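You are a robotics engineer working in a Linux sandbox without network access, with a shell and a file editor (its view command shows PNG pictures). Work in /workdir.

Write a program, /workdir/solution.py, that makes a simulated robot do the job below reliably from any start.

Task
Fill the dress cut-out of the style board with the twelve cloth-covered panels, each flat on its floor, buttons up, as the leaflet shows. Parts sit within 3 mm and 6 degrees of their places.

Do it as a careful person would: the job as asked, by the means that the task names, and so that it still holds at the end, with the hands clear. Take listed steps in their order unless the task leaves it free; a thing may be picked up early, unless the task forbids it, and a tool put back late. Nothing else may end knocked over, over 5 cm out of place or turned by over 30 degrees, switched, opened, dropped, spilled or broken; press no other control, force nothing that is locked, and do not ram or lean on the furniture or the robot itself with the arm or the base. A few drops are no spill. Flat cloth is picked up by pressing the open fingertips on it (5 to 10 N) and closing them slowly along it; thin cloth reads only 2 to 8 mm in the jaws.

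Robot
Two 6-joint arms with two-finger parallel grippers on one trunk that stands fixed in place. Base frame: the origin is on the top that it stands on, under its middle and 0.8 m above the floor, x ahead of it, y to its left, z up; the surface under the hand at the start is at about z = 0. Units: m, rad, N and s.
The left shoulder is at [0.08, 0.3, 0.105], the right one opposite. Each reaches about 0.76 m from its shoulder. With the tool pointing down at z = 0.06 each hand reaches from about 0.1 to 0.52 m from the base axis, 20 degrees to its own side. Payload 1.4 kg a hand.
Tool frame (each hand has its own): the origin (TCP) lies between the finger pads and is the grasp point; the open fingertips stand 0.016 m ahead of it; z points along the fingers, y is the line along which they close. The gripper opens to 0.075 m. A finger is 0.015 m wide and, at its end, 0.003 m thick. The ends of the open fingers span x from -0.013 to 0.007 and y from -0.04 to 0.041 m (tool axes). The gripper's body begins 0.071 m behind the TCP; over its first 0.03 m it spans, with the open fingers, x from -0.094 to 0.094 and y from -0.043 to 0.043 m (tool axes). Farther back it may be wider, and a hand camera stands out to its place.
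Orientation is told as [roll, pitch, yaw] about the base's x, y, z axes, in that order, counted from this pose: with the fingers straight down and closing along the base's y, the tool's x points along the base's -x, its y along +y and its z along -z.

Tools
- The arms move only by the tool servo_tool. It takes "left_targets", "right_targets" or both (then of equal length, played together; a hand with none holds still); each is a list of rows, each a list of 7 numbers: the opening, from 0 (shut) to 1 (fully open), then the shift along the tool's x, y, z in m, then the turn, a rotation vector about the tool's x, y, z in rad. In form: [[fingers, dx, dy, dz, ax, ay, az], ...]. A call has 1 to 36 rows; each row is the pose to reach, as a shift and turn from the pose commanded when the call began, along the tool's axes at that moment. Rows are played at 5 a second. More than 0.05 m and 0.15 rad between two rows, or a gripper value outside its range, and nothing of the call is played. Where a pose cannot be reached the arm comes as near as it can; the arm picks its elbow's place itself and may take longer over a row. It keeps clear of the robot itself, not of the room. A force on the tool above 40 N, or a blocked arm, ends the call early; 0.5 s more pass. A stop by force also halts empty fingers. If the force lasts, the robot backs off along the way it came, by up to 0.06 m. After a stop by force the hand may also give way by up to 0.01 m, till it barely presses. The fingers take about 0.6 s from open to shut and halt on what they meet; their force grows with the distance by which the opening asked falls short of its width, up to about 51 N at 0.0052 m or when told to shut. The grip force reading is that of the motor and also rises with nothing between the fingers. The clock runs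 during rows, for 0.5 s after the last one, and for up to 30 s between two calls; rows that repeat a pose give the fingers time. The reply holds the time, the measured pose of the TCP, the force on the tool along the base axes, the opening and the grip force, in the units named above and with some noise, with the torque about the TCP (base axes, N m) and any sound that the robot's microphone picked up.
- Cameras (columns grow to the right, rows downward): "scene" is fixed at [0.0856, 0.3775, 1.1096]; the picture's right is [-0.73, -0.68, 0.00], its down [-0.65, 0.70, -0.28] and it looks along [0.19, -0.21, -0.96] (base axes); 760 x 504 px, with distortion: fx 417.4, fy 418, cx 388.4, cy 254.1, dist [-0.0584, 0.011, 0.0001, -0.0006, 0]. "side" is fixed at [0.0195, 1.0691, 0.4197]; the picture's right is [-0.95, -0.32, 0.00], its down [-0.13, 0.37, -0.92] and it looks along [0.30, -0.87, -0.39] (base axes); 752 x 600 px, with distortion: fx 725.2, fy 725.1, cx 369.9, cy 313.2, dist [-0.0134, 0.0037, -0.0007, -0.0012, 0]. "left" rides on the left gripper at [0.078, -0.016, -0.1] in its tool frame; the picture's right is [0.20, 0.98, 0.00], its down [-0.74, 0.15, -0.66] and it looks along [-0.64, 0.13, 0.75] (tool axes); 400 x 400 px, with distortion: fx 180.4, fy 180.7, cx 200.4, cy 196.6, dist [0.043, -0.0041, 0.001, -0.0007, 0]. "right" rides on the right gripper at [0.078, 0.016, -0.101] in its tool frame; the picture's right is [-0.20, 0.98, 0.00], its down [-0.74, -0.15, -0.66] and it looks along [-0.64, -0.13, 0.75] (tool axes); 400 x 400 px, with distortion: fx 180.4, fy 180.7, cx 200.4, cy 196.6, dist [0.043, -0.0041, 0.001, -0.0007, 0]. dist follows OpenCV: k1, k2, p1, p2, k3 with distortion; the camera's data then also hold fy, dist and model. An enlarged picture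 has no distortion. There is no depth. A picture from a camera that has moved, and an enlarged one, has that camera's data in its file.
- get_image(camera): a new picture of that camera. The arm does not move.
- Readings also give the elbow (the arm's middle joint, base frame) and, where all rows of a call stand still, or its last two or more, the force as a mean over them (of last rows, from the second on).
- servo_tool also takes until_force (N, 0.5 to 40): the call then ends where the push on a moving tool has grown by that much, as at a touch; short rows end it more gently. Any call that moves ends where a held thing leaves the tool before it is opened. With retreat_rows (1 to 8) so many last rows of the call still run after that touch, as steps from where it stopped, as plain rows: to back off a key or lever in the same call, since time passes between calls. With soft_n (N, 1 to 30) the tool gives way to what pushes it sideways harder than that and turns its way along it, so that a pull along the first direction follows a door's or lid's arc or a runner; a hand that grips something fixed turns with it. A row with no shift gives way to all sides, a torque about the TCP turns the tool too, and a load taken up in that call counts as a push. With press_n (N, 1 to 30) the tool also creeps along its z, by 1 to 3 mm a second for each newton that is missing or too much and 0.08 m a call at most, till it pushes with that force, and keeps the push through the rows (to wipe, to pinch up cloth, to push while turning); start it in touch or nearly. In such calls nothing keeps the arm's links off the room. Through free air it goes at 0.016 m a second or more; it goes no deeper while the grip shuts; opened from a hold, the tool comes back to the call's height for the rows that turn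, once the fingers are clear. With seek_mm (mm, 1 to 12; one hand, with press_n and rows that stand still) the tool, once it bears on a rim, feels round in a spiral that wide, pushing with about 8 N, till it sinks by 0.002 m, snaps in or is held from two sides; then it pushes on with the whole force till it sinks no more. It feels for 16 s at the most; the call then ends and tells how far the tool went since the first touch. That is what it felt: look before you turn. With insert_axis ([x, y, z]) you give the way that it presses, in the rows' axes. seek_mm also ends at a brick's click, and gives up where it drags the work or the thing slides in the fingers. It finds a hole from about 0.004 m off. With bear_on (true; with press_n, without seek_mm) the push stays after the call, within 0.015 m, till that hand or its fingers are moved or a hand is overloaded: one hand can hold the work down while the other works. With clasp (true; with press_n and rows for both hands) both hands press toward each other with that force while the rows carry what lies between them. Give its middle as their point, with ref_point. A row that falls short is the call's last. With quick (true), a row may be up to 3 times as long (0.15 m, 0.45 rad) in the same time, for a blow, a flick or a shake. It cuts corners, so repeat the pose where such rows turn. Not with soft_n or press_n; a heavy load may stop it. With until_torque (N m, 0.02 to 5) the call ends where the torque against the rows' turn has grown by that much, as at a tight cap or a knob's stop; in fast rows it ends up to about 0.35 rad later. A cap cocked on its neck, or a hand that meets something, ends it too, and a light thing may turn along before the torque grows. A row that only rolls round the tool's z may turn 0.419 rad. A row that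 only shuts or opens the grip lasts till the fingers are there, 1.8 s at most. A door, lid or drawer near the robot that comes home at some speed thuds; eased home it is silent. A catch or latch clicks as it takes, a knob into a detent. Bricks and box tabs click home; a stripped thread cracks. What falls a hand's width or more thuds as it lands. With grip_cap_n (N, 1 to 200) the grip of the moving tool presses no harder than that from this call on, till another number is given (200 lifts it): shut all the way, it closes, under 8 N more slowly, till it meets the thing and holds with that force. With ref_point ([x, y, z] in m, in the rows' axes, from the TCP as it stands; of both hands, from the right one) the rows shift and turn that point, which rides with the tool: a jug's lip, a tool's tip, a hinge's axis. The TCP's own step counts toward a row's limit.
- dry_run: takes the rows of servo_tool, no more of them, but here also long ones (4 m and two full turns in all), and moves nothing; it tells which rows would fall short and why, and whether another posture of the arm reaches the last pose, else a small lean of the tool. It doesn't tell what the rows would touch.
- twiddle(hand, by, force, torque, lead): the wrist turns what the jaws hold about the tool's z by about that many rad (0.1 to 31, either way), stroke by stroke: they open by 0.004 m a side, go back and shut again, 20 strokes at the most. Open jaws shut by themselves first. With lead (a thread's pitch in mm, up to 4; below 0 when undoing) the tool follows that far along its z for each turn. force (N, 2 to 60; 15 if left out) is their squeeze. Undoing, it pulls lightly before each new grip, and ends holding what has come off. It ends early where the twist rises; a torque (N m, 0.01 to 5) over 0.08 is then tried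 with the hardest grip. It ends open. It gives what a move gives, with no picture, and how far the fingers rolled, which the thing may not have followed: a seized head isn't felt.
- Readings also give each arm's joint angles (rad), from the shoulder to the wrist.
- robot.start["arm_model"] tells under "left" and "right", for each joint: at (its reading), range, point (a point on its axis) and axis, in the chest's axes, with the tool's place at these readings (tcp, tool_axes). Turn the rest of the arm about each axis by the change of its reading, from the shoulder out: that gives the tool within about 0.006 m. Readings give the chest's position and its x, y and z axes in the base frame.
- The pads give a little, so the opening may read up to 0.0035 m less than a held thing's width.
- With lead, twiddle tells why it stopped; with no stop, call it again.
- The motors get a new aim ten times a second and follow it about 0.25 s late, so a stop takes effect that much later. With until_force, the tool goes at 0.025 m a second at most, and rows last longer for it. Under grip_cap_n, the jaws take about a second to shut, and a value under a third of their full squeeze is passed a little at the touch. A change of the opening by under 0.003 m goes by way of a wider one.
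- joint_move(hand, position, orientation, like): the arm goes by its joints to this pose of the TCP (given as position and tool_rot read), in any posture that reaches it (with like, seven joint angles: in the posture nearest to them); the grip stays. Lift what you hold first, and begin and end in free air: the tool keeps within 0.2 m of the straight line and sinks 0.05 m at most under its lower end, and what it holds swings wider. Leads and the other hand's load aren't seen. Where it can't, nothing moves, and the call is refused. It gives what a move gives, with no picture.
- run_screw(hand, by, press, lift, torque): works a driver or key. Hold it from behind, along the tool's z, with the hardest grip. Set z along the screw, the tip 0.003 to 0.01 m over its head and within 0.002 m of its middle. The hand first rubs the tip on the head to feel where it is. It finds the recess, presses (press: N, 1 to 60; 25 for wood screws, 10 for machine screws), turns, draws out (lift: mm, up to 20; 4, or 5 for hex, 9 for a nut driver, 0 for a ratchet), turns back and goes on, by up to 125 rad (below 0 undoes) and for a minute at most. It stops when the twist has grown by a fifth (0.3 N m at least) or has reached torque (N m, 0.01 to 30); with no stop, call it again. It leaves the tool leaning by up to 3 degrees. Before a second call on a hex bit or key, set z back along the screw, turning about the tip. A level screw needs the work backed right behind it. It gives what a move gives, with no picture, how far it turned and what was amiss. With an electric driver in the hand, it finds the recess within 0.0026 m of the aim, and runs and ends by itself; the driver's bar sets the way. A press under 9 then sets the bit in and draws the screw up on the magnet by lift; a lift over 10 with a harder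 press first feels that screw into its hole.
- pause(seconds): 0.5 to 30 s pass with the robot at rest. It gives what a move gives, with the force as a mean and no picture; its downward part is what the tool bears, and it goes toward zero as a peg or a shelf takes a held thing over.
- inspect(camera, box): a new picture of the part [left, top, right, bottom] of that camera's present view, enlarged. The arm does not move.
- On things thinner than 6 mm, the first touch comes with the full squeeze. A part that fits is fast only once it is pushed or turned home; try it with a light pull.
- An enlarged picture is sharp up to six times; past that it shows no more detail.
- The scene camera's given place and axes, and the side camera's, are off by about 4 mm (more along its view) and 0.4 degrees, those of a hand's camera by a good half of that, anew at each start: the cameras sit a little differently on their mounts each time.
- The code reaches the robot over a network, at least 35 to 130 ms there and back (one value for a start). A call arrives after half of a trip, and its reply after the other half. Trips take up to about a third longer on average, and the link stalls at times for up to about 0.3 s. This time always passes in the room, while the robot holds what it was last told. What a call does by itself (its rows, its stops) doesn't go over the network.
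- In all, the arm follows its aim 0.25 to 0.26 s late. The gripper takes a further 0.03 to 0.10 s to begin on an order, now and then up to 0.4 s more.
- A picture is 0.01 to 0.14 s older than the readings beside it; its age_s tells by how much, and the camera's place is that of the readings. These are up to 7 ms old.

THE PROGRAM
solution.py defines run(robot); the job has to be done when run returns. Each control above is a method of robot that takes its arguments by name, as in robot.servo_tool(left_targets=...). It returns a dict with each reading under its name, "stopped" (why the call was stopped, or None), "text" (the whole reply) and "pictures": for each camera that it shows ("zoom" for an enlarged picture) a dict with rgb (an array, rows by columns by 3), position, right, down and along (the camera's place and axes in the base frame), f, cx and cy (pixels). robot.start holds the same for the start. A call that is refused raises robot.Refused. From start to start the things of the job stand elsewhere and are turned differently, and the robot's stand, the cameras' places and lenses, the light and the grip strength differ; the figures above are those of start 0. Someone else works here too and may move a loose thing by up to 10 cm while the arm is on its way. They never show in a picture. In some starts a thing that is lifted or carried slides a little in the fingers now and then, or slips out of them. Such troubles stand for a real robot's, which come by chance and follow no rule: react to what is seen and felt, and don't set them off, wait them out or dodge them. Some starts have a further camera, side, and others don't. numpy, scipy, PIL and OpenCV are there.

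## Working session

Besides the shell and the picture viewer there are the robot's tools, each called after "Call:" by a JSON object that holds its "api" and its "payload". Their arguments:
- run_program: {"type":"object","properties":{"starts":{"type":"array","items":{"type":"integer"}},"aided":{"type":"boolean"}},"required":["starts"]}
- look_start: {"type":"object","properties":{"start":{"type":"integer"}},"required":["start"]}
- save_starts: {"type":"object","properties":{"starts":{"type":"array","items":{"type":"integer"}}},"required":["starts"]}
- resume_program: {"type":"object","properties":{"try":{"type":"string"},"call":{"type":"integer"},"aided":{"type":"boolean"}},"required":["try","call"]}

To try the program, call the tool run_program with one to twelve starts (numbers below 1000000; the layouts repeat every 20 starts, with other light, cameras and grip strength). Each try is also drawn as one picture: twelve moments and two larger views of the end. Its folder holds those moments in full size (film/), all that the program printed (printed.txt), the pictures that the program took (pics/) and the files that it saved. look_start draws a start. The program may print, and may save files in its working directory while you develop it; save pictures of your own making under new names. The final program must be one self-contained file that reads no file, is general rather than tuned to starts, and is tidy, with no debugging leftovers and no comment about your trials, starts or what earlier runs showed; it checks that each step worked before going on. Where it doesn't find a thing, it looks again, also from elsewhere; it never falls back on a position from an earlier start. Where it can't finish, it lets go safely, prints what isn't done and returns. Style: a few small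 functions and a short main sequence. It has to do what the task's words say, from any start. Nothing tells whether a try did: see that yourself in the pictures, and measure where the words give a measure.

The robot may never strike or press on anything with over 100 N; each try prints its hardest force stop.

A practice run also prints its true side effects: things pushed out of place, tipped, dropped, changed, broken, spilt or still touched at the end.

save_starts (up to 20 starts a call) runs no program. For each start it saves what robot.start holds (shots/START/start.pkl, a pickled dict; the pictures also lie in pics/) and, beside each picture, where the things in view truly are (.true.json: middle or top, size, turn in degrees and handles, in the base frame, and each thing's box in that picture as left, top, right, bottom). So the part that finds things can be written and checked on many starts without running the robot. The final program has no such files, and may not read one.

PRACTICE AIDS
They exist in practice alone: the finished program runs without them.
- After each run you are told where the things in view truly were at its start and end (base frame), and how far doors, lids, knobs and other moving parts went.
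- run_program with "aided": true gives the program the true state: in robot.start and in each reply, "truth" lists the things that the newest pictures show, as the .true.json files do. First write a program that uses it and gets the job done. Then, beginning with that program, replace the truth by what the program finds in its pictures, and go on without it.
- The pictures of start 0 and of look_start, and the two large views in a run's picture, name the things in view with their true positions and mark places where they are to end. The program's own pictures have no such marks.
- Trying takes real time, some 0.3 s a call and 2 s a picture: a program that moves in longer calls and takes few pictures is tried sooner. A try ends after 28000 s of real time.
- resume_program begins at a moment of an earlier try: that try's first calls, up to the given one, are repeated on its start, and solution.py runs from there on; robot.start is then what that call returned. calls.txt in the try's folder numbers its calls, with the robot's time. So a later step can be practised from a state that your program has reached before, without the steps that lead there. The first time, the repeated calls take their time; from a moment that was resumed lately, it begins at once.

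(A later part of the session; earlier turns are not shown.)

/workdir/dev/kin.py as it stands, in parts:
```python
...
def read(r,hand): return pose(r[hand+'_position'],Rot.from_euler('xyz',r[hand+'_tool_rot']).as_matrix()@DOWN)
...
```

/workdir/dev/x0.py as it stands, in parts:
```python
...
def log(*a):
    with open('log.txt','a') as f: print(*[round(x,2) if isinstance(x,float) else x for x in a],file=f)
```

Call:
{"api": "run_program", "payload": {"starts": [100,103,109,118]}}

```text
start 100: the program ran to its end; ended at 1665 s after 917 calls; force stops 0; side effects: none; picture: runs/014_start100/film.png
truly, at the start (base frame, m): dress style board middle [0.332, 0.21, 0.011], turned -90.0 degrees; pink bodice panel middle [0.426, 0.008, 0.024], turned -84.0 degrees; yellow bodice panel middle [0.174, 0.598, 0.015], turned -106.0 degrees; green sleeve panel middle [0.468, -0.25, 0.015], turned -177.0 degrees; blue sleeve panel middle [0.358, 0.414, 0.024], turned 96.0 degrees; purple waistband panel middle [0.279, 0.401, 0.024], turned -51.0 degrees; orange peplum panel middle [0.43, -0.078, 0.024], turned -10.0 degrees; teal peplum panel middle [0.365, 0.591, 0.015], turned -37.0 degrees; blue gore panel middle [0.23, -0.082, 0.024], turned -100.0 degrees; red gore panel middle [0.325, 0.01, 0.024], turned -78.0 degrees; green gore panel middle [0.439, 0.406, 0.024], turned -85.0 degrees; yellow flounce panel middle [0.424, 0.498, 0.024], turned -5.0 degrees; pink flounce panel middle [0.228, 0.006, 0.024], turned 174.0 degrees; yellow tailor chalk middle [0.326, -0.312, 0.004], turned -70.0 degrees; pattern weight middle [0.33, -0.43, 0.02], turned -90.0 degrees; first panel board middle [0.332, 0.457, 0.007], turned -90.0 degrees
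truly, at the end (base frame, m): dress style board middle [0.334, 0.21, 0.011], turned -90.0 degrees; pink bodice panel middle [0.427, 0.235, 0.029], turned -90.0 degrees; yellow bodice panel middle [0.427, 0.184, 0.029], turned -90.0 degrees; green sleeve panel middle [0.435, 0.285, 0.029], turned -90.0 degrees; blue sleeve panel middle [0.436, 0.134, 0.029], turned -90.0 degrees; purple waistband panel middle [0.37, 0.209, 0.029], turned -90.0 degrees; orange peplum panel middle [0.338, 0.242, 0.029], turned -90.0 degrees; teal peplum panel middle [0.336, 0.176, 0.029], turned -90.0 degrees; blue gore panel middle [0.293, 0.272, 0.036], turned -11.0 degrees; red gore panel middle [0.28, 0.21, 0.029], turned -90.0 degrees; green gore panel middle [0.281, 0.171, 0.029], turned -90.0 degrees; yellow flounce panel middle [0.22, 0.259, 0.029], turned -90.0 degrees; pink flounce panel middle [0.22, 0.164, 0.029], turned -90.0 degrees; pattern weight middle [0.35, -0.515, 0.02], turned -90.0 degrees; pattern weight middle [0.33, -0.43, 0.02], turned -90.0 degrees; green tape measure middle [0.206, -0.36, 0.002], its own corners [[0.167, -0.297, 0.0], [0.221, -0.268, 0.0], [0.203, -0.273, 0.0], [0.149, -0.303, 0.0]], 97% lying open
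orange peplum: it doesn't go in
orange peplum: it isn't where it was
blue gore: the left arm doesn't reach there
blue gore: the left arm stopped: stopped in row 3 (left hand): the held thing left the tool; the commanded pose is now the measured one
blue gore: it doesn't go in
blue gore: it doesn't go in
blue gore: it doesn't go in
Not in place: blue gore

start 103: the program ran to its end; ended at 3476 s after 1607 calls; force stops 11, the hardest at 49 N; side effects: none; picture: runs/014_start103/film.png
truly, at the start (base frame, m): dress style board middle [0.332, 0.21, 0.011], turned -90.0 degrees; pink bodice panel middle [0.426, 0.008, 0.024], turned -84.0 degrees; yellow bodice panel middle [0.272, 0.394, 0.024], turned 93.0 degrees; green sleeve panel middle [0.402, -0.209, 0.015], turned -179.0 degrees; blue sleeve panel middle [0.425, 0.59, 0.015], turned -157.0 degrees; purple waistband panel middle [0.238, 0.527, 0.024], turned -10.0 degrees; orange peplum panel middle [0.619, -0.173, 0.015], turned -126.0 degrees; teal peplum panel middle [0.442, 0.412, 0.024], turned 23.0 degrees; blue gore panel middle [0.23, -0.082, 0.024], turned -100.0 degrees; red gore panel middle [0.322, -0.084, 0.024], turned -174.0 degrees; green gore panel middle [0.253, 0.584, 0.015], turned -89.0 degrees; yellow flounce panel middle [0.424, 0.498, 0.024], turned -5.0 degrees; pink flounce panel middle [0.228, 0.006, 0.024], turned 174.0 degrees; yellow tailor chalk middle [0.326, -0.312, 0.004], turned -70.0 degrees; pattern weight middle [0.33, -0.43, 0.02], turned -90.0 degrees; first panel board middle [0.332, 0.457, 0.007], turned -90.0 degrees
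truly, at the end (base frame, m): dress style board middle [0.373, 0.199, 0.011], turned -92.0 degrees; pink bodice panel middle [0.466, 0.222, 0.029], turned -92.0 degrees; yellow bodice panel middle [0.465, 0.17, 0.029], turned -92.0 degrees; green sleeve panel middle [0.477, 0.272, 0.029], turned -92.0 degrees; blue sleeve panel middle [0.471, 0.121, 0.029], turned -92.0 degrees; purple waistband panel middle [0.409, 0.198, 0.029], turned -91.0 degrees; orange peplum panel middle [0.424, 0.244, 0.041], turned -174.0 degrees; teal peplum panel middle [0.376, 0.166, 0.029], turned -91.0 degrees; blue gore panel middle [0.315, 0.239, 0.029], turned -92.0 degrees; red gore panel middle [0.345, -0.108, 0.027], turned -169.0 degrees; green gore panel middle [0.343, 0.132, 0.041], turned -161.0 degrees; yellow flounce panel middle [0.436, 0.512, 0.024], turned -1.0 degrees; pink flounce panel middle [0.228, 0.005, 0.024], turned 174.0 degrees; pattern weight middle [0.35, -0.515, 0.02], turned -90.0 degrees; pattern weight middle [0.33, -0.43, 0.02], turned -90.0 degrees; green tape measure middle [0.206, -0.36, 0.002], its own corners [[0.167, -0.297, 0.0], [0.221, -0.268, 0.0], [0.203, -0.273, 0.0], [0.149, -0.303, 0.0]], 97% lying open
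go in
blue gore: it doesn't go in
green gore: the board doesn't show
green gore: the board doesn't show
green gore: the board doesn't show
green gore: the board doesn't show
green gore: the board doesn't show
green gore: it can't be found
red gore: the left arm stopped: stopped in row 10 (left hand): the force on the tool passed its limit at 44 N (the readings are from after the stop); the commanded pose is now the measured one
red gore: the left arm stopped: stopped in row 11 (left hand): the force on the tool passed its limit at 45 N (the readings are from after the stop); the commanded pose is now the measured one
red gore: the left arm stopped: stopped in row 10 (left hand): the force on the tool passed its limit at 46 N (the readings are from after the stop); the commanded pose is now the measured one
red gore: the left arm stopped: stopped in row 10 (left hand): the force on the tool passed its limit at 46 N (the readings are from after the stop); the commanded pose is now the measured one
red gore: the left arm stopped: stopped in row 10 (left hand): the force on the tool passed its limit at 41 N (the readings are from after the stop); the commanded pose is now the measured one
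red gore: the fingers don't hold its button
red gore: the left arm stopped: stopped in row 11 (left hand): the force on the tool passed its limit at 47 N (the readings are from after the stop); the commanded pose is now the measured one
yellow flounce: the left arm stopped: stopped in row 20 (left hand): the force on the tool passed its limit at 44 N (the readings are from after the stop); the commanded pose is now the measured one
yellow flounce: it can't be found
yellow flounce: it can't be found
yellow flounce: it can't be found
yellow flounce: the left arm stopped: stopped in row 6 (left hand): the force on the tool passed its limit at 43 N (the readings are from after the stop); the commanded pose is now the measured one
yellow flounce: it can't be found
yellow flounce: the left arm stopped: stopped in row 6 (left hand): the force on the tool passed its limit at 49 N (the readings are from after the stop); the commanded pose is now the measured one
pink flounce: it isn't where it was
pink flounce: it isn't where it was
pink flounce: it isn't where it was
pink flounce: it isn't where it was
pink flounce: it isn't where it was
pink flounce: it isn't where it was
pink flounce: it isn't where it was
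Not in place: blue gore, green gore, red gore, yellow flounce, pink flounce

start 109: the program ran to its end; ended at 952 s after 483 calls; force stops 0; side effects: none; picture: runs/014_start109/film.png
truly, at the start (base frame, m): dress style board middle [0.382, 0.21, 0.011], turned -90.0 degrees; pink bodice panel middle [0.558, -0.219, 0.015], turned -61.0 degrees; yellow bodice panel middle [0.333, 0.599, 0.015], turned -57.0 degrees; green sleeve panel middle [0.381, -0.07, 0.024], turned -110.0 degrees; blue sleeve panel middle [0.383, 0.497, 0.024], turned -115.0 degrees; purple waistband panel middle [0.668, 0.553, 0.015], turned -79.0 degrees; orange peplum panel middle [0.424, -0.186, 0.015], turned -82.0 degrees; teal peplum panel middle [0.264, 0.417, 0.024], turned 146.0 degrees; blue gore panel middle [0.27, -0.081, 0.024], turned -100.0 degrees; red gore panel middle [0.474, 0.016, 0.024], turned 136.0 degrees; green gore panel middle [0.489, 0.406, 0.024], turned -85.0 degrees; yellow flounce panel middle [0.474, 0.498, 0.024], turned -5.0 degrees; pink flounce panel middle [0.269, 0.007, 0.024], turned 174.0 degrees; yellow tailor chalk middle [0.376, -0.312, 0.004], turned -70.0 degrees; pattern weight middle [0.38, -0.43, 0.02], turned -90.0 degrees; first panel board middle [0.382, 0.457, 0.007], turned -90.0 degrees
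truly, at the end (base frame, m): dress style board middle [0.382, 0.21, 0.011], turned -90.0 degrees; pink bodice panel middle [0.474, 0.236, 0.029], turned -90.0 degrees; yellow bodice panel middle [0.472, 0.185, 0.029], turned -90.0 degrees; green sleeve panel middle [0.483, 0.285, 0.029], turned -90.0 degrees; blue sleeve panel middle [0.483, 0.134, 0.029], turned -90.0 degrees; purple waistband panel middle [0.668, 0.553, 0.015], turned -79.0 degrees; orange peplum panel middle [0.384, 0.243, 0.029], turned -90.0 degrees; teal peplum panel middle [0.385, 0.177, 0.029], turned -90.0 degrees; blue gore panel middle [0.329, 0.247, 0.029], turned -90.0 degrees; red gore panel middle [0.33, 0.209, 0.029], turned -90.0 degrees; green gore panel middle [0.328, 0.172, 0.029], turned -90.0 degrees; yellow flounce panel middle [0.269, 0.257, 0.029], turned -90.0 degrees; pink flounce panel middle [0.267, 0.161, 0.029], turned -90.0 degrees; green tape measure middle [0.256, -0.36, 0.002], its own corners [[0.217, -0.297, 0.0], [0.271, -0.268, 0.0], [0.253, -0.273, 0.0], [0.199, -0.303, 0.0]], 97% lying open; pattern weight middle [0.38, -0.43, 0.02], turned -90.0 degrees; pattern weight middle [0.4, -0.515, 0.02], turned -90.0 degrees
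purple waistband: it is out of reach
purple waistband: it is out of reach
purple waistband: it is out of reach
purple waistband: it is out of reach
purple waistband: it is out of reach
purple waistband: it is out of reach
purple waistband: it is out of reach
yellow flounce: it doesn't go in
Not in place: purple waistband

start 118: the program ran to its end; ended at 2558 s after 1329 calls; force stops 0; side effects: none; picture: runs/014_start118/film.png
truly, at the start (base frame, m): dress style board middle [0.332, 0.06, 0.011], turned -90.0 degrees; pink bodice panel middle [0.426, -0.142, 0.024], turned -84.0 degrees; yellow bodice panel middle [0.24, 0.26, 0.024], turned -98.0 degrees; green sleeve panel middle [0.333, -0.244, 0.024], turned 33.0 degrees; blue sleeve panel middle [0.333, 0.347, 0.024], turned -115.0 degrees; purple waistband panel middle [0.141, 0.234, 0.015], turned 59.0 degrees; orange peplum panel middle [0.48, -0.3, 0.015], turned -41.0 degrees; teal peplum panel middle [0.216, 0.448, 0.015], turned 146.0 degrees; blue gore panel middle [0.208, -0.243, 0.024], turned -176.0 degrees; red gore panel middle [0.325, -0.14, 0.024], turned -78.0 degrees; green gore panel middle [0.44, 0.256, 0.024], turned -85.0 degrees; yellow flounce panel middle [0.424, 0.348, 0.024], turned -5.0 degrees; pink flounce panel middle [0.228, -0.144, 0.024], turned 174.0 degrees; first panel board middle [0.332, 0.307, 0.007], turned -90.0 degrees; second panel board middle [0.332, -0.187, 0.007], turned -90.0 degrees; yellow tailor chalk middle [0.326, -0.462, 0.004], turned -70.0 degrees
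truly, at the end (base frame, m): dress style board middle [0.369, 0.067, 0.011], turned -94.0 degrees; pink bodice panel middle [0.487, 0.067, 0.041], turned -8.0 degrees; yellow bodice panel middle [0.458, 0.034, 0.029], turned -94.0 degrees; green sleeve panel middle [0.474, 0.136, 0.029], turned -94.0 degrees; blue sleeve panel middle [0.465, -0.016, 0.029], turned -94.0 degrees; purple waistband panel middle [0.425, -0.038, 0.032], turned 149.0 degrees; orange peplum panel middle [0.373, 0.1, 0.029], turned -94.0 degrees; teal peplum panel middle [0.369, 0.033, 0.029], turned -94.0 degrees; blue gore panel middle [0.319, 0.108, 0.029], turned -93.0 degrees; red gore panel middle [0.317, 0.07, 0.029], turned -93.0 degrees; green gore panel middle [0.315, 0.032, 0.029], turned -94.0 degrees; yellow flounce panel middle [0.258, 0.121, 0.029], turned -93.0 degrees; pink flounce panel middle [0.251, -0.142, 0.024], turned 172.0 degrees; green tape measure middle [0.206, -0.51, 0.002], its own corners [[0.167, -0.447, 0.0], [0.221, -0.418, 0.0], [0.203, -0.423, 0.0], [0.149, -0.453, 0.0]], 97% lying open; yellow tailor chalk middle [0.326, -0.462, 0.004], turned -70.0 degrees; pattern weight middle [0.33, -0.58, 0.02], turned -90.0 degrees
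orange peplum: it doesn't go in
yellow flounce: it doesn't go in
yellow flounce: it doesn't go in
pink flounce: it doesn't go in
pink flounce: it doesn't go in
pink flounce: it doesn't go in
pink flounce: it doesn't go in
pink flounce: it doesn't go in
pink flounce: it doesn't go in
pink flounce: it doesn't go in
Not in place: pink flounce
```

```bash
cd /workdir; grep -E "^plan|sight|LOWERED|LEFT|SETBACK|mount" runs/014_start109/log.txt | cut -c1-150 | sed -e 's/  */ /g' | head -64
```

```text
mount [-2.21 0.84 0.76] [0.9230610728263855, 0.8322975039482117]
mount [-0.74 -0.98 3.12] [0.950930118560791, 0.966518759727478]
plan pink bodice right [ 95. -55.] tilt 22 5.23 [ 0.14 0.77 1.13 0.88 -0.11 -0.34] [1.02 0.7 1.15 0.92 0.14 0.31]
 sight [ 124.15 -152.76 59.28 -0.64 0. 39.7 ] held [ 0.3 -1.9 -1.2 -0.4 -0. -0.9] 0.91 board [-2.2 0.1 1.3 0.2 0.1 -0. ]
 sight [ 124.16 -152.76 59.33 -0.66 -0. 39.72] held [-0. 0. -0. -0. 0. 0.] 0.91 board [-0. 0. 1. 0.2 0.1 -0. ]
 sight [ 121.51 -149.61 17.82 -0.44 -0.3 39.56] held [ 0. -0. 0. -0. -0. -0.] 0.91 board [ 0.2 0.8 -0.6 0.1 -0. -0.1]
 sight [ 118.3 -147.52 13.96 -0.23 -0.07 39.58] held [-0. -0. 0. 0. 0. 0.] 0.91 board [ 0.2 0.8 -0. 0.2 0.1 -0.1]
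 LEFT pink bodice [ 117.72 -145.73 6.7 0.15 -0. 39.71]
plan pink bodice left seat tilt 8 0.82 [-0.55 0.23 1.82 0.97 -0.05 -0.68] [-0.16 0.62 1.29 1.08 0.09 0.4 ]
 sight [-2.02 -0.82 59.58 -0.22 0.7 -0.18] held [-0.4 -0.5 -0.1 -0.5 0.5 -0.2] 0.94 board [ 1. -1.4 -2.7 -0.1 -0.1 0.2]
 sight [-0.91 -2.55 32.91 -1.01 0.12 -0.22] held [ 0. 0. -0. 0. 0. -0.] 0.94 board [ 0.2 0.5 -1. 0.2 -0.1 0.1]
 sight [-0.25 0.44 11.4 -0.06 -0.08 -0.19] held [-0. -0. 0. 0. 0. 0.] 0.94 board [ 1. -0.4 -0.7 0.1 0. -0.2]
 sight [ 0.05 0.75 1.28 0.13 -0.16 -0.25] held [ 0. 0. -0. -0. -0. -0.] 0.94 board [ 0.5 -0.3 -1.3 0.1 0. -0.1]
 LOWERED pink bodice True
 LEFT pink bodice [ 0.12 0.72 -0.03 0.04 0.04 -0.29]
plan yellow bodice left seat tilt 8 0.81 [0.85 0.6 1.43 0.96 0.09 0.31] [-0.25 0.66 1.24 1.09 0.01 -0.21]
 sight [ 1.21 -3.11 56.92 0.12 0.2 2.93] held [-0.2 0.6 0.9 -0. 0.4 3.1] 0.95 board [-0.2 0.1 -0.8 -0. -0. 0. ]
 sight [ 5.11 -2.67 37.21 -1. 0.62 0.6 ] held [ 0. -0. 0. 0. 0. 0.] 0.96 board [-0.3 0.3 -1.5 0.3 -0. -0. ]
 sight [ 3.93 -0.74 6.77 -0.23 0.13 -0.38] held [ 0. 0.1 -0. 0.1 -0. 0. ] 0.96 board [-1.3 0.3 -0.1 0.1 0. 0.3]
 sight [-0.89 0.79 7.75 -0.03 0.1 0.04] held [ 0. -0. 0. 0. 0. 0.] 0.96 board [ 0.1 0.2 0.3 0.1 -0.1 -0.1]
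 sight [-1.48 -0.92 -0.18 0.11 0.01 -0.07] held [ 0. -0. 0.1 -0. -0. -0. ] 0.96 board [ 0.6 -0.4 -0.3 -0.1 -0. -0. ]
 LOWERED yellow bodice True
 LEFT yellow bodice [-0.79 -1.13 -0.17 0.06 -0.12 -0.29]
plan green sleeve left seat tilt 16 1.55 [-0.86 0.78 1.08 0.99 -0. -0.12] [-0.02 0.5 1.49 0.87 0.13 0.35]
 sight [-3.87 -7.72 56.66 -0.79 -0.47 0.52] held [-0.1 -0.6 0.1 -0.1 -0.6 0.1] 0.96 board [-0.3 0.3 -0.6 0.1 0.2 0. ]
 sight [-5.34 1.35 39.44 0.4 -0.42 0.35] held [ 0. 0.1 -0.1 0.1 -0. -0. ] 0.96 board [-0.2 0. -1.3 0.1 0.2 0. ]
 sight [-2.08 0.74 7.45 -0.19 -0.11 -0.86] held [-0. -0.1 0. -0.1 0.1 0.1] 0.96 board [ 1.7 -0.7 -0.6 0.1 0.2 -0.3]
 sight [ 1.19 0.61 8.31 -0.14 0. 0.03] held [ 0. 0. -0. 0. 0.1 0. ] 0.96 board [-0.4 0.2 -0.6 0.2 0.2 0. ]
 sight [ 1.05 -0.22 0.63 0.65 -0.03 0.19] held [ 0. -0.1 0.1 0.1 -0.1 -0.1] 0.96 board [-1. 0.1 -1.1 -0. 0.1 0.1]
 LOWERED green sleeve True
 LEFT green sleeve [ 1.06 0.24 0.13 -0.08 -0.5 0.26]
plan blue sleeve left seat tilt 16 1.56 [0.59 0.39 1.7 0.85 0.26 0.87] [-0.37 0.63 1.29 0.97 -0.1 -0.49]
 sight [ 0.48 -9.82 56.02 -0.25 0.43 -0.16] held [ 0.3 -2.2 0.8 -0.3 0.3 0.3] 0.98 board [ 1.1 0.3 -0.5 -0.2 -0.3 -0.2]
 sight [ 5.4 -3.15 37.06 -0.6 0.21 -0.22] held [ 0. 0. -0. -0. -0.1 -0. ] 0.97 board [ 0.2 -0. -0.5 -0.2 -0.1 0.2]
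 sight [ 4.67 0.6 7.55 0.22 -0.26 0.25] held [-0. 0. -0. 0.1 0. -0. ] 0.98 board [-2.4 0.7 0.4 -0.1 0.1 0.2]
 sight [-0.62 1.31 7.57 0.03 0.07 0.54] held [ 0. -0. 0. -0. -0. -0.] 0.97 board [ 0.2 0.2 0.3 0.1 -0.2 -0.2]
 sight [-2. -1.06 9.68 0.07 0.09 -0.05] held [ 0. -0.1 0. -0.1 0. 0.1] 0.97 board [ 0.4 -0.4 0.6 -0.1 0. 0.1]
 sight [-1.09 1.52 12.28 0.61 0.05 0. ] held [-0. 0.1 -0. 0.1 0. -0. ] 0.97 board [ 0.8 0. -0.4 -0. -0.2 -0.3]
 sight [-0.82 -0.37 3.3 -0.03 0.28 -0.03] held [-0. 0. -0.1 -0. -0. 0. ] 0.98 board [ 0.5 -0.4 -0.8 -0.1 -0.2 -0. ]
 LOWERED blue sleeve False
 sight [-0.67 -0.08 0.26 -0.13 0.39 -0.07] held [ 0. -0.1 0.1 0.1 0.1 -0. ] 0.97 board [ 0.1 -0.5 -0.7 -0.2 -0.2 0.1]
 LOWERED blue sleeve True
 LEFT blue sleeve [ 0.25 0.13 0.2 0.16 0.06 -0.04]
plan orange peplum right [ 95. -55.] tilt 22 4.78 [ 0.27 0.27 1.89 0.61 -0.11 -0.36] [1.01 0.68 1.17 0.9 0.07 0.14]
 sight [128.64 -59.26 59.34 0.09 0.19 20.03] held [ 0.2 0.4 -0.4 0.2 -0. -0.4] 0.95 board [-1.5 0.9 -0.4 -0. -0.2 -0.1]
 sight [128.75 -59.28 59.71 0.08 0.09 19.96] held [ 0. -0. 0. -0. -0. -0.] 0.95 board [-0.2 -0.1 -0.6 -0. -0.1 0. ]
 sight [124.31 -55.73 14.56 -0.39 -0.47 19.88] held [ 0. -0. 0. 0. -0. -0.] 0.95 board [-0. 0.3 -0.3 0.1 0. -0.2]
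 sight [123.17 -54.15 10.63 -0.17 -0.49 19.79] held [ 0. 0. -0. 0. -0. -0.] 0.95 board [-0.5 -0.1 0.6 0.1 0.1 0. ]
 LEFT orange peplum [120.84 -52.64 6.82 -0.29 -0.23 19.85]
plan orange peplum left seat tilt 8 0.48 [-0.57 0.25 1.81 0.94 -0.01 -0.35] [-0.19 0.26 1.82 0.91 0.09 0.37]
 sight [-3.89 -1.42 58.51 0.05 0.28 -0.28] held [-0.3 -0.1 -0.6 -0.4 -0.1 0.1] 0.98 board [ 1.6 -1.5 -1.5 -0.1 0.1 0.5]
 sight [-2.47 0.04 38.22 0.12 0.11 -0.3 ] held [ 0. 0. -0. 0. 0. -0.] 0.98 board [ 1.3 -0.2 -1.3 -0.2 0. -0.3]
 sight [ 0.56 -0.06 10.32 0.01 0.06 -0.21] held [-0. -0. 0.1 0.1 0.1 0. ] 0.98 board [ 0.1 -0.3 -1.6 -0.2 0.1 0. ]
 sight [ 1.15 -0.18 1.17 -0.2 -0.07 -0.28] held [ 0. 0. -0. -0. -0.1 -0.1] 0.98 board [-0.8 0.3 -1.3 -0.1 -0. 0.2]
 LOWERED orange peplum True
 LEFT orange peplum [ 1.06 -0.51 0.19 -0.22 0.06 -0.23]
plan teal peplum left seat tilt 0 0.67 [ 0.35 -0.02 2.21 0.93 0.05 1.33] [-0.21 0.3 1.8 1.03 0.04 -1.4 ]
 sight [-3.06 0.4 57.03 0.17 0.5 1.46] held [-1.6 0.5 0.9 0.1 -0. 0.5] 0.97 board [ 1.5 -0.5 -1.2 -0.3 -0.4 -0.3]
 sight [ 4.5 -0.55 37.6 -0.32 0.39 0.28] held [ 0. 0. 0. -0. -0.1 -0. ] 0.97 board [ 0.6 -0.1 -1.2 -0.3 -0.4 -0.1]
 sight [ 3.09 -0.85 8.05 -0.02 0.16 -0.01] held [-0. 0. -0. 0.1 0.1 -0. ] 0.97 board [-1.9 0.4 -1. -0.2 -0.4 0.3]
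 sight [ 0.02 0.15 8.31 -0.13 0.04 0.05] held [ 0. -0. 0. -0.1 -0. 0.1] 0.97 board [ 0. 0.3 -0.5 -0.2 -0.4 0. ]
 sight [-0.32 -0.34 -0.14 0.06 0.04 0.01] held [-0. 0. -0. 0.1 0.1 -0. ] 0.97 board [ 0.1 -0.3 -1.1 -0.3 -0.4 -0.1]
 LOWERED teal peplum True
 LEFT teal peplum [ 1.75 -0.1 2.41 -1.08 0.86 0.77]
```

```bash
cd /workdir; cat > dev/s.py <<'E'
import sys,re
# usage: s.py RUN [panel] : compact log view
L=open(f'{sys.argv[1]}/log.txt').read().split('\n'); want=sys.argv[2] if len(sys.argv)>2 else None
cur=None;t=0;out=''
def nums(s): return [float(x) for x in re.findall(r'-?\d+\.?\d*',s)]
for l in L:
    m=re.search(r"'t: ([\d.]+)",l)
    if m: t=float(m[1])
    if l.startswith('plan'):
        cur=' '.join(l.split()[1:3])
        if not want or want==cur: out+=f"\n{t:.0f} "+re.sub(' +',' ',l[5:l.index('tilt')+7])+': '
    if want and want!=cur: continue
    if 'sight' in l:
        n=nums(l)
        out+= '('+' '.join(f'{x:.1f}' for x in n[:3])+(' r'+','.join(f'{x:.0f}' for x in n[3:6]) if max(map(abs,n[3:6]))>1.5 else '')+')' if want else '.'
        if max(map(abs,n[6:12]))>(1 if want else 3.5): out+='H'+str([round(x) for x in n[6:12]]).replace(' ','')
        if max(map(abs,n[13:19]))>(3 if want else 6): out+='B'+str([round(x) for x in n[13:19]]).replace(' ','')
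    if 'LOWERED' in l: out+='+' if 'True' in l else 'x'
    if 'LEFT' in l: out+=' L'+str([round(x,1) for x in nums(l)]).replace(' ','')
    if 'SETBACK' in l: out+=' !'+' '.join(l.split()[3:16])
print(out)
E
python3 dev/s.py runs/014_start109; python3 dev/s.py runs/014_start118; grep CHECK runs/014_start118/log.txt | cut -c1-100
```

```text
105 pink bodice right [ 95. -55.] tilt 22: .... L[117.7,-145.7,6.7,0.1,-0.0,39.7]
154 pink bodice left seat tilt 8 : ....+ L[0.1,0.7,-0.0,0.0,0.0,-0.3]
202 yellow bodice left seat tilt 8 : .....+ L[-0.8,-1.1,-0.2,0.1,-0.1,-0.3]
242 green sleeve left seat tilt 16: .....+ L[1.1,0.2,0.1,-0.1,-0.5,0.3]
281 blue sleeve left seat tilt 16: .......x.+ L[0.2,0.1,0.2,0.2,0.1,-0.0]
324 orange peplum right [ 95. -55.] tilt 22: .... L[120.8,-52.6,6.8,-0.3,-0.2,19.9]
374 orange peplum left seat tilt 8 : ....+ L[1.1,-0.5,0.2,-0.2,0.1,-0.2]
420 teal peplum left seat tilt 0 : .....+ L[1.8,-0.1,2.4,-1.1,0.9,0.8]
461 teal peplum left seat tilt 8 : .....+ L[-0.0,1.2,-0.0,-0.1,0.1,-0.0]
492 blue gore left seat tilt 8 : ....x.+ L[2.6,-1.7,0.1,-0.2,-0.4,0.2]
536 blue gore left seat tilt 0 : .....x.+ L[0.1,-1.0,0.0,-0.4,-0.4,-0.0]
569 green gore left seat tilt 8 : ......x.+ L[0.1,-0.2,1.6,0.6,-1.1,-0.2]
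613 green gore left seat tilt 0 : ....+ L[0.7,1.3,-0.5,-0.2,0.3,0.1]
642 red gore left seat tilt 22: ......x.+ L[-0.8,-1.4,-0.2,0.1,-0.1,-0.4]
695 yellow flounce left seat tilt 16: ......x.x.x.x.......x.x.x.x.......x.x.x.x !it doesn't go in
840 yellow flounce left seat tilt 16: .......x.+ L[0.1,-0.1,-0.4,0.9,-0.1,0.6]
897 pink flounce left seat tilt 0 : .....+ L[-0.1,-0.5,-0.9,0.6,0.4,0.1]

111 pink bodice right seat tilt 28: ......+ L[0.6,0.4,-0.2,0.1,0.1,-0.1]
160 yellow bodice left seat tilt 16: ......+ L[-0.4,0.2,0.2,0.2,0.3,0.1]
221 green sleeve right [ 95. -55.] tilt 0 : ... L[168.2,-157.1,6.6,-0.0,0.9,-60.0]
266 green sleeve left seat tilt 16: ......+ L[0.9,-0.3,0.8,-0.4,-0.9,-0.3]
320 blue sleeve left seat tilt 22: .....+ L[-1.1,-0.3,0.3,0.2,0.1,0.2]
363 purple waistband left seat tilt -8: .H[0,0,0,7,2,5].....+ L[0.2,-0.3,-2.4,7.4,-3.2,0.5]
412 purple waistband left seat tilt 8 : ....+ L[-0.2,-0.0,-0.8,-5.6,-1.6,-0.2]
448 orange peplum right seat tilt 16: .......x.x.x.x.....B[-1,2,8,-5,2,0].B[-2,8,3,-4,1,0]...x.x.x.B[-1,10,5,-3,0,0]x.........x.B[0,0,4,-6,1,1]x.B[1,2,3,-8,1,1]x.B[0,3,5,-10,1,1]x !it doesn't go in
628 orange peplum right seat tilt 16: .......x.+ L[0.5,-0.4,-0.3,-0.7,-0.6,0.2]
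684 teal peplum left seat tilt -8: .....+ L[1.3,-1.7,1.4,-4.6,3.0,0.2]
744 teal peplum right seat tilt 16: ......+ L[0.1,1.1,0.3,-0.3,-0.3,0.0]
795 blue gore right seat tilt 16: .......+ L[0.5,0.9,-0.3,0.1,-0.2,-0.2]
845 green gore left seat tilt 8 : .......+ L[-0.5,-1.8,-1.0,-0.2,0.7,0.2]
901 red gore right seat tilt 8 : .........x.x.x.+ L[1.6,2.7,0.0,0.5,0.4,-0.1]
997 red gore left seat tilt 8 : .....+ L[-1.6,-1.4,1.1,-0.4,0.8,-0.4]
1053 yellow flounce left seat tilt 8 : ......x.x.x.x.......x.x.x.x.......x.x.x.x !it doesn't go in
1182 yellow flounce left seat tilt 8 : .......x.x.+ L[0.9,0.1,-1.9,1.5,-0.8,0.5]
1236 yellow flounce left seat tilt 8 : ....B[5,2,-9,-3,-1,-1].B[2,1,-11,-4,-2,0].B[1,0,-11,-3,-2,0].B[2,1,-11,-2,-2,0]x.B[-8,-5,0,0,0,1]x.x.x...B[9,8,-12,-2,-2,-2].B[-6,-8,-10,-3,-1,1].B[3,0,-11,-3,-2,0].B[2,0,-12,-3,-2,0].B[-7,2,-1,0,0,1]x.x.x.+ L[3.2,3.1,-1.7,0.8,-0.3,0.0]
1310 yellow flounce left seat tilt 8 : ...B[4,1,-8,-3,-3,0]...B[5,4,-9,-2,-3,-2]..B[1,0,-6,-1,-2,0].B[6,1,-11,-2,-3,-1]x.B[-1,-1,-10,-2,-3,0]x.B[1,-1,-9,-2,-3,0]x.B[-8,2,1,2,-1,3]x....B[7,2,-8,-1,-3,-1]..B[3,0,-9,-2,-2,0].B[4,1,-10,-1,-3,0]x.B[-1,-2,-7,-1,-2,0]x.B[-7,2,1,2,0,2]x.x...B[6,2,-8,-2,-2,-1]....B[3,0,-7,-2,-2,0]x.B[-10,-8,4,0,5,4]x.B[3,10,5,2,-3,-1]x.B[-8,-9,3,-1,6,2]x !it doesn't go in
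1444 yellow flounce left seat tilt 8 : .......x.x.B[12,3,-8,-1,2,1]x.B[-9,-4,2,1,0,-1]x.B[-2,-7,5,-1,6,1].B[2,8,2,1,1,-1]......x.+ L[1.4,0.9,-0.1,0.9,0.2,0.1]
1531 pink flounce right seat tilt 8 : .......x.x.x.x.........x.x.x.x.B[-1,-1,0,-8,6,0].B[10,-3,-2,1,-2,-1].....x.x.x.x !it doesn't go in
1691 pink flounce right seat tilt 8 : ....x.x.x.x.......x.x.x.x......x.x.x.x !it doesn't go in
1828 pink flounce right seat tilt 8 : .......x.x.x.x.....x.x.x.x.......x.x.x.x !it doesn't go in
1967 pink flounce right seat tilt 8 : ......x.x.x.x.......x.x.x.x.......x.x.x.x !it doesn't go in
2112 pink flounce right seat tilt 8 : ........x.x.x.x.........x.x.x.x.........x.x.x.x !it doesn't go in
2270 pink flounce right seat tilt 8 : .......x.x.x.x......x.x.x.x.......x.x.x.x !it doesn't go in
2416 pink flounce right seat tilt 8 : ........x.x.x.x.....x.x.x.x.......x.x.x.x !it doesn't go in
CHECK pink bodice 0.14 0.06 [-0.77 -1.26  0.69  0.18  0.71  0.28] [0.03 0.79 1.03 0.37 0.79 0.46]
CHECK yellow bodice 0.68 0.55 [ 0.75 -1.54  0.48 -0.25  1.12 -0.41] [ 0.12 -0.74  1.27  0.13  1.54 -
CHECK green sleeve 0.92 0.95 [-0.09 -1.09 -0.22  1.4  -2.6  -0.74] [ 0.85 -4.35  1.13  2.1  -4.21  0
CHECK blue sleeve 0.9 0.96 [ 0.3  -0.15 -0.78 -0.56  0.77 -0.49] [-1.81 -0.31  0.4  -0.88  1.23  0.0
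CHECK purple waistband 0.07 0 [ 1.11  0.46 -0.57  0.35  3.84 -1.22] [-0.95 -3.63 -0.65  0.45  3.79 -
CHECK orange peplum 0.98 0.99 [ 0.5   2.56 -2.46 -0.39 -0.29 -0.04] [ 0.78  2.92 -0.23 -0.07 -0.6  -
CHECK teal peplum 0.98 0.99 [-0.46  2.34 -1.88 -0.17  0.42  0.08] [ 0.68  2.25  0.81 -1.14  1.96 -0.
CHECK blue gore 0.98 0.98 [ 0.62  2.26 -0.17 -0.78  2.2   0.88] [-4.71  5.56 -0.46 -1.88  4.13  1.52
CHECK green gore 0.97 0.99 [-0.06  2.43  0.55 -0.74  1.41  0.25] [ 2.84  2.14  1.32 -1.05  2.48  1.4
CHECK red gore 0.98 0.99 [ 0.47  2.8  -0.71 -0.11  1.01  0.34] [2.2  2.34 1.46 0.09 2.23 0.75]
CHECK yellow flounce 0.95 0.98 [ 0.92  0.17 -1.45  1.05 -0.21  0.48] [ 1.36  0.91 -0.14  0.92  0.16 
```

View /workdir/runs/014_start118/film.png

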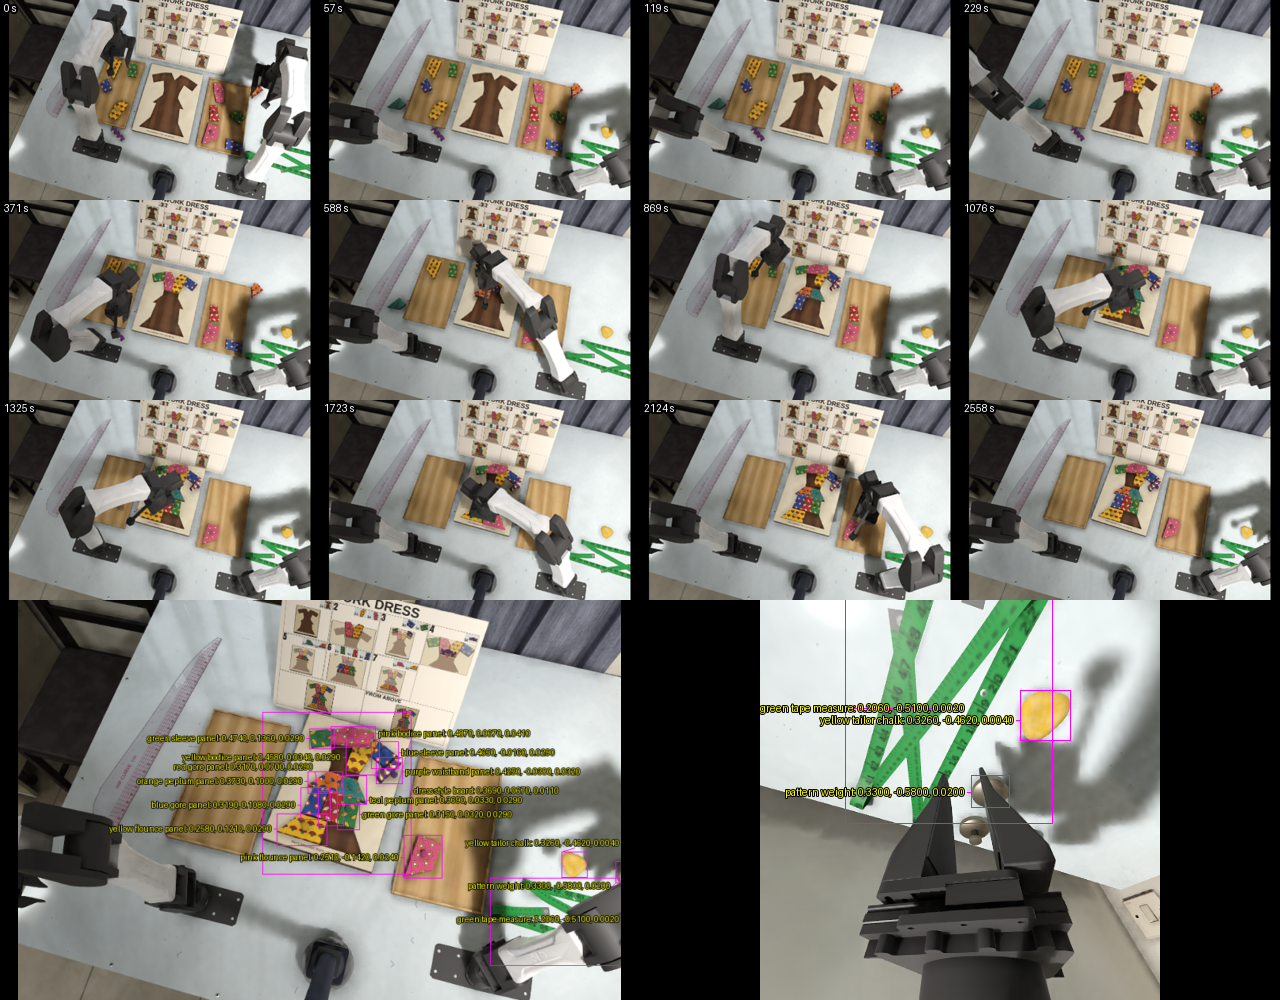

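```bash
cd /workdir; python3 dev/s.py runs/014_start118 "purple waistband"; python3 dev/s.py runs/014_start118 "orange peplum"; python3 dev/s.py runs/014_start109 "yellow flounce"; python3 dev/s.py runs/014_start109 "blue gore"; python3 dev/s.py runs/014_start100
```

```text
363 purple waistband left seat tilt -8: (1.5 -0.8 54.4 r8,1,5)H[0,0,0,7,2,5](-4.6 -2.9 38.5 r2,1,-1)(-1.1 -1.6 10.6)(-0.9 -1.1 9.3)(-0.1 -0.5 8.3)(0.3 0.2 -0.3)+ L[0.2,-0.3,-2.4,7.4,-3.2,0.5]
412 purple waistband left seat tilt 8 : (-2.6 -3.0 56.6 r-2,1,-1)(-5.0 -4.0 36.8)(0.1 0.6 12.8)(-0.4 -1.2 0.6)+ L[-0.2,-0.0,-0.8,-5.6,-1.6,-0.2]

448 orange peplum right seat tilt 16: (0.1 -9.4 53.2 r-5,-4,-1)H[1,-3,-1,-1,0,0]B[0,5,-5,3,3,0](-0.7 -7.9 35.8)B[0,0,-3,3,2,0](-1.1 -5.1 12.5)B[0,4,-2,3,3,-2](1.2 -6.1 12.8 r-2,1,2)B[-1,2,-4,4,2,-1](0.4 -6.9 10.5 r-2,0,1)B[0,1,-4,4,2,0](1.8 -5.5 8.1 r-0,1,2)(0.4 -8.2 11.1 r-3,-1,0)B[0,4,-4,3,1,0]x(0.8 -9.0 10.2 r-2,-0,0)x(0.5 -7.8 9.7 r-2,-0,0)x(0.4 -8.8 9.6 r-2,-0,1)x(-2.4 7.1 34.4 r6,3,-3)B[2,-3,4,-1,-1,2](-3.9 11.2 46.0 r5,0,-2)B[0,-2,3,-1,-1,0](-2.2 4.3 35.8 r5,-3,-1)B[-2,-1,4,-4,2,0](-4.1 -8.1 32.4)B[0,1,5,-4,3,-1](5.2 -4.0 7.7)B[-1,2,8,-5,2,0](1.4 -9.8 15.7)B[-2,8,3,-4,1,0](-1.6 -7.3 10.4 r-3,0,0)B[1,-1,3,-3,2,0](-0.8 -8.7 4.5 r-2,-1,-0)B[1,2,4,-3,2,1](0.4 -9.0 5.4 r-3,-0,0)x(0.1 -10.0 4.5)B[1,2,1,-3,1,0]x(-1.0 -7.5 3.4 r-3,1,-1)x(0.4 -4.3 -4.7 r2,-1,-0)B[-1,10,5,-3,0,0]x(3.5 2.4 29.1 r1,-3,1)B[-6,-6,-4,-1,3,-2](0.5 7.7 31.7 r1,3,-1)B[4,-2,2,0,-1,2](-10.7 15.5 43.5 r4,2,-1)B[-1,-4,2,0,-1,0](3.2 -6.6 29.9 r4,-4,5)B[-5,0,4,-3,2,-5](0.8 -8.5 15.8)B[0,4,2,-3,2,-2](1.8 -7.6 10.3)B[0,4,2,-2,1,1](1.4 -8.1 9.1 r-2,-0,-0)(1.5 -7.0 5.3)B[0,-1,4,-3,1,0](0.6 -9.2 3.8)B[2,4,2,-4,1,1]x(0.7 -8.2 1.9)B[0,0,4,-6,1,1]x(-0.3 -9.0 2.5)B[1,2,3,-8,1,1]x(-0.3 -8.8 1.5)B[0,3,5,-10,1,1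]x !it doesn't go in
628 orange peplum right seat tilt 16: (0.6 -1.8 52.9)(-4.6 -11.0 34.7)(-0.3 -1.3 7.1)(-0.8 2.7 11.0)(-0.2 1.8 11.9)(-0.1 1.1 14.6)(2.1 -0.5 4.2)x(1.1 0.2 -0.3)+ L[0.5,-0.4,-0.3,-0.7,-0.6,0.2]

695 yellow flounce left seat tilt 16: (-3.1 -5.4 54.9)(-3.5 -10.2 37.5)(1.7 0.4 4.6 r1,-2,-0)(2.1 4.4 10.6)(-0.9 0.3 11.6)(-1.2 -3.6 7.7 r-2,2,1)x(-0.2 -2.9 6.8)x(-1.1 -2.6 6.5)x(-1.2 -2.0 6.3)x(1.9 5.3 35.0)(-3.1 -6.2 38.8)(-0.5 -3.8 8.9)(0.4 1.4 8.5 r2,-1,-1)(3.0 4.2 8.6)(-1.6 0.1 11.5)(0.8 -4.0 8.6 r-2,2,1)x(-0.3 -3.7 6.3)x(0.2 -3.7 6.7)x(1.0 -3.4 6.8)x(1.2 6.7 35.0 r2,-0,-0)(-2.4 -4.2 39.3)(-7.1 -4.2 8.0)B[3,-2,-4,-2,0,0](3.2 5.2 8.0)B[-4,-2,-2,-2,1,0](1.8 -0.0 9.7)(0.7 -1.5 10.9)(0.9 -1.9 7.8 r-2,2,1)x(0.1 -1.8 6.6)x(0.2 -1.6 6.4)x(-1.8 2.8 5.2 r2,-1,-1)B[2,-1,-4,-2,1,0]x !it doesn't go in
840 yellow flounce left seat tilt 16: (-5.8 -6.2 55.4)(-2.2 -7.9 38.3)(-0.4 0.8 7.1)(3.6 3.8 9.2 r1,-2,-0)(-1.5 -1.3 11.7)B[3,0,-4,-2,1,0](-2.0 -1.3 10.1)(0.3 -0.3 4.9 r-2,1,1)x(0.8 -0.2 -0.1)+ L[0.1,-0.1,-0.4,0.9,-0.1,0.6]

492 blue gore left seat tilt 8 : (-2.6 -4.3 55.2 r0,-2,-2)H[1,1,1,0,-1,-2](-1.0 -5.6 38.6)(-1.3 0.4 9.4)(0.9 0.9 3.1)x(0.5 -0.4 -0.3)+ L[2.6,-1.7,0.1,-0.2,-0.4,0.2]
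536 blue gore left seat tilt 0 : (0.5 -0.1 57.3)(-6.4 -6.7 37.6)(-3.7 1.7 11.9)(-1.0 0.7 10.4)(1.6 -0.1 1.6)x(1.4 -0.9 0.1)+ L[0.1,-1.0,0.0,-0.4,-0.4,-0.0]

105 pink bodice left seat tilt 16: ....+ L[-0.1,0.1,-0.0,-0.1,-0.0,0.1]
141 yellow bodice left seat tilt 8 : .....+ L[-0.9,-0.8,-0.2,-0.1,-0.2,-0.1]
183 green sleeve right [ 95. -55.] tilt 16: .B[2,-7,0,0,0,0]... L[168.0,-157.1,6.6,-0.4,0.7,-29.4]
227 green sleeve left seat tilt 8 : .B[-3,7,-1,0,0,0].....x.x.x.x.....+ L[0.5,-0.3,0.5,-1.0,-0.8,0.9]
300 blue sleeve left seat tilt -8: .....+ L[0.1,1.2,1.0,0.6,-0.3,-0.0]
341 purple waistband left seat tilt 8 : .....x.+ L[-0.5,-0.6,-0.2,-4.4,-0.7,0.1]
384 orange peplum right [ 95. -55.] tilt 16: .... L[117.7,-57.9,5.9,-0.0,-0.2,69.7]
427 orange peplum left seat tilt 8 : .B[-2,7,0,0,0,0]...+ L[-0.2,-2.7,3.0,-1.8,-0.5,-0.8]
479 orange peplum left seat tilt 8 : ..B[1,10,-7,4,3,2]...B[0,1,8,-6,2,0]...x.x.x.x....B[4,12,-4,2,1,4]...x.x.x.x.B[-2,-8,1,0,0,-4].B[-3,-20,16,0,-5,-4].B[-1,8,7,1,-4,2].B[9,16,-5,2,1,6]..B[-3,1,8,-3,1,0].B[0,-6,-1,0,0,-3].B[-1,8,3,0,7,4]x.B[1,1,1,1,6,1]x.B[-1,0,2,1,7,0]x.B[0,-1,2,0,7,0]x !it doesn't go in
615 orange peplum left seat tilt 16:  !it isn't where it was
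634 orange peplum left seat tilt 8 : ..B[3,10,-6,2,2,3]....B[1,-7,0,0,-1,-2]..x.x.x.x...B[-2,-7,-1,0,0,-1].B[1,-2,-6,1,0,-1]..B[0,9,-1,0,-1,2]...+ L[1.3,2.4,0.7,-0.6,1.0,1.3]
709 teal peplum left seat tilt 8 : .......x.+ L[-0.2,0.2,-0.3,0.3,1.0,0.0]
760 blue gore left seat tilt 8 : .....x.+ L[0.7,-6.7,-3.0,5.0,0.3,2.6]
806 blue gore left seat tilt 8 : .B[2,4,-4,-7,-2,-2].B[-1,0,-4,-7,-2,0].B[3,1,-4,-7,-2,0].B[0,0,-5,-7,-2,0].B[0,0,-4,-7,-2,0].B[0,0,-4,-7,-2,0].B[-1,0,-5,-7,-2,0]x.B[0,0,-5,-7,-2,0]x.B[1,0,-4,-6,-2,0]x.B[0,0,-4,-6,-2,0]x..B[4,3,-4,-6,-2,-2].B[-1,-1,-4,-7,-2,0].B[0,0,-5,-7,-2,0].B[2,0,-4,-7,-2,0].B[0,0,-5,-6,-2,0].B[0,0,-4,-6,-2,0].B[0,0,-4,-6,-2,0].B[-1,1,-5,-6,-2,0]x.B[0,0,-5,-6,-2,0]x.+ L[1.9,3.1,0.8,0.1,0.7,-0.9]
878 blue gore left seat tilt 8 : ...H[0,1,0,8,0,1]....x.x.x.x......x.x.x.x.B[-1,-3,5,-9,-3,0]...H[0,1,0,9,-1,1].H[0,1,0,7,-2,2]B[0,-1,-8,-5,-2,0].H[0,2,-1,25,-3,4] !the left arm doesn't reach there
960 blue gore left seat tilt 8 :  !it isn't where it was
989 blue gore left seat tilt 0 : .....x.x.x.x........x.x.x.x.....x.x.x.x !it doesn't go in
1120 blue gore left seat tilt 0 : ....x.x.x.x......x.x.x.x...x.x.x.x !it doesn't go in
1238 blue gore left seat tilt 0 : .......x.x.x.x....x.x.x.x...x.x.x.x !it doesn't go in
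1352 green gore left seat tilt 8 : ......x.+ L[3.2,-0.2,-4.7,4.3,4.3,-1.4]
1400 green gore left seat tilt 8 : .....x.x.x.+ L[-1.8,1.7,0.1,1.6,1.6,-0.7]
1440 red gore left seat tilt 8 : ...H[0,1,0,10,-3,2]B[0,-4,-7,-3,-1,0]....x.x.x.x.B[-8,-1,2,-1,0,-1]....H[0,1,0,4,-1,1]....x.+ L[-0.5,-1.0,-0.0,1.7,1.3,-0.1]
1528 yellow flounce left seat tilt 8 : ....x.+ L[1.5,1.9,-4.6,3.5,-0.2,0.5]
1575 yellow flounce left seat tilt 8 : ....x.+ L[0.5,-0.1,-0.2,1.4,0.4,-0.4]
1608 pink flounce left seat tilt 8 : .......x.+ L[-0.7,-0.4,-0.7,1.7,0.4,0.0]
```

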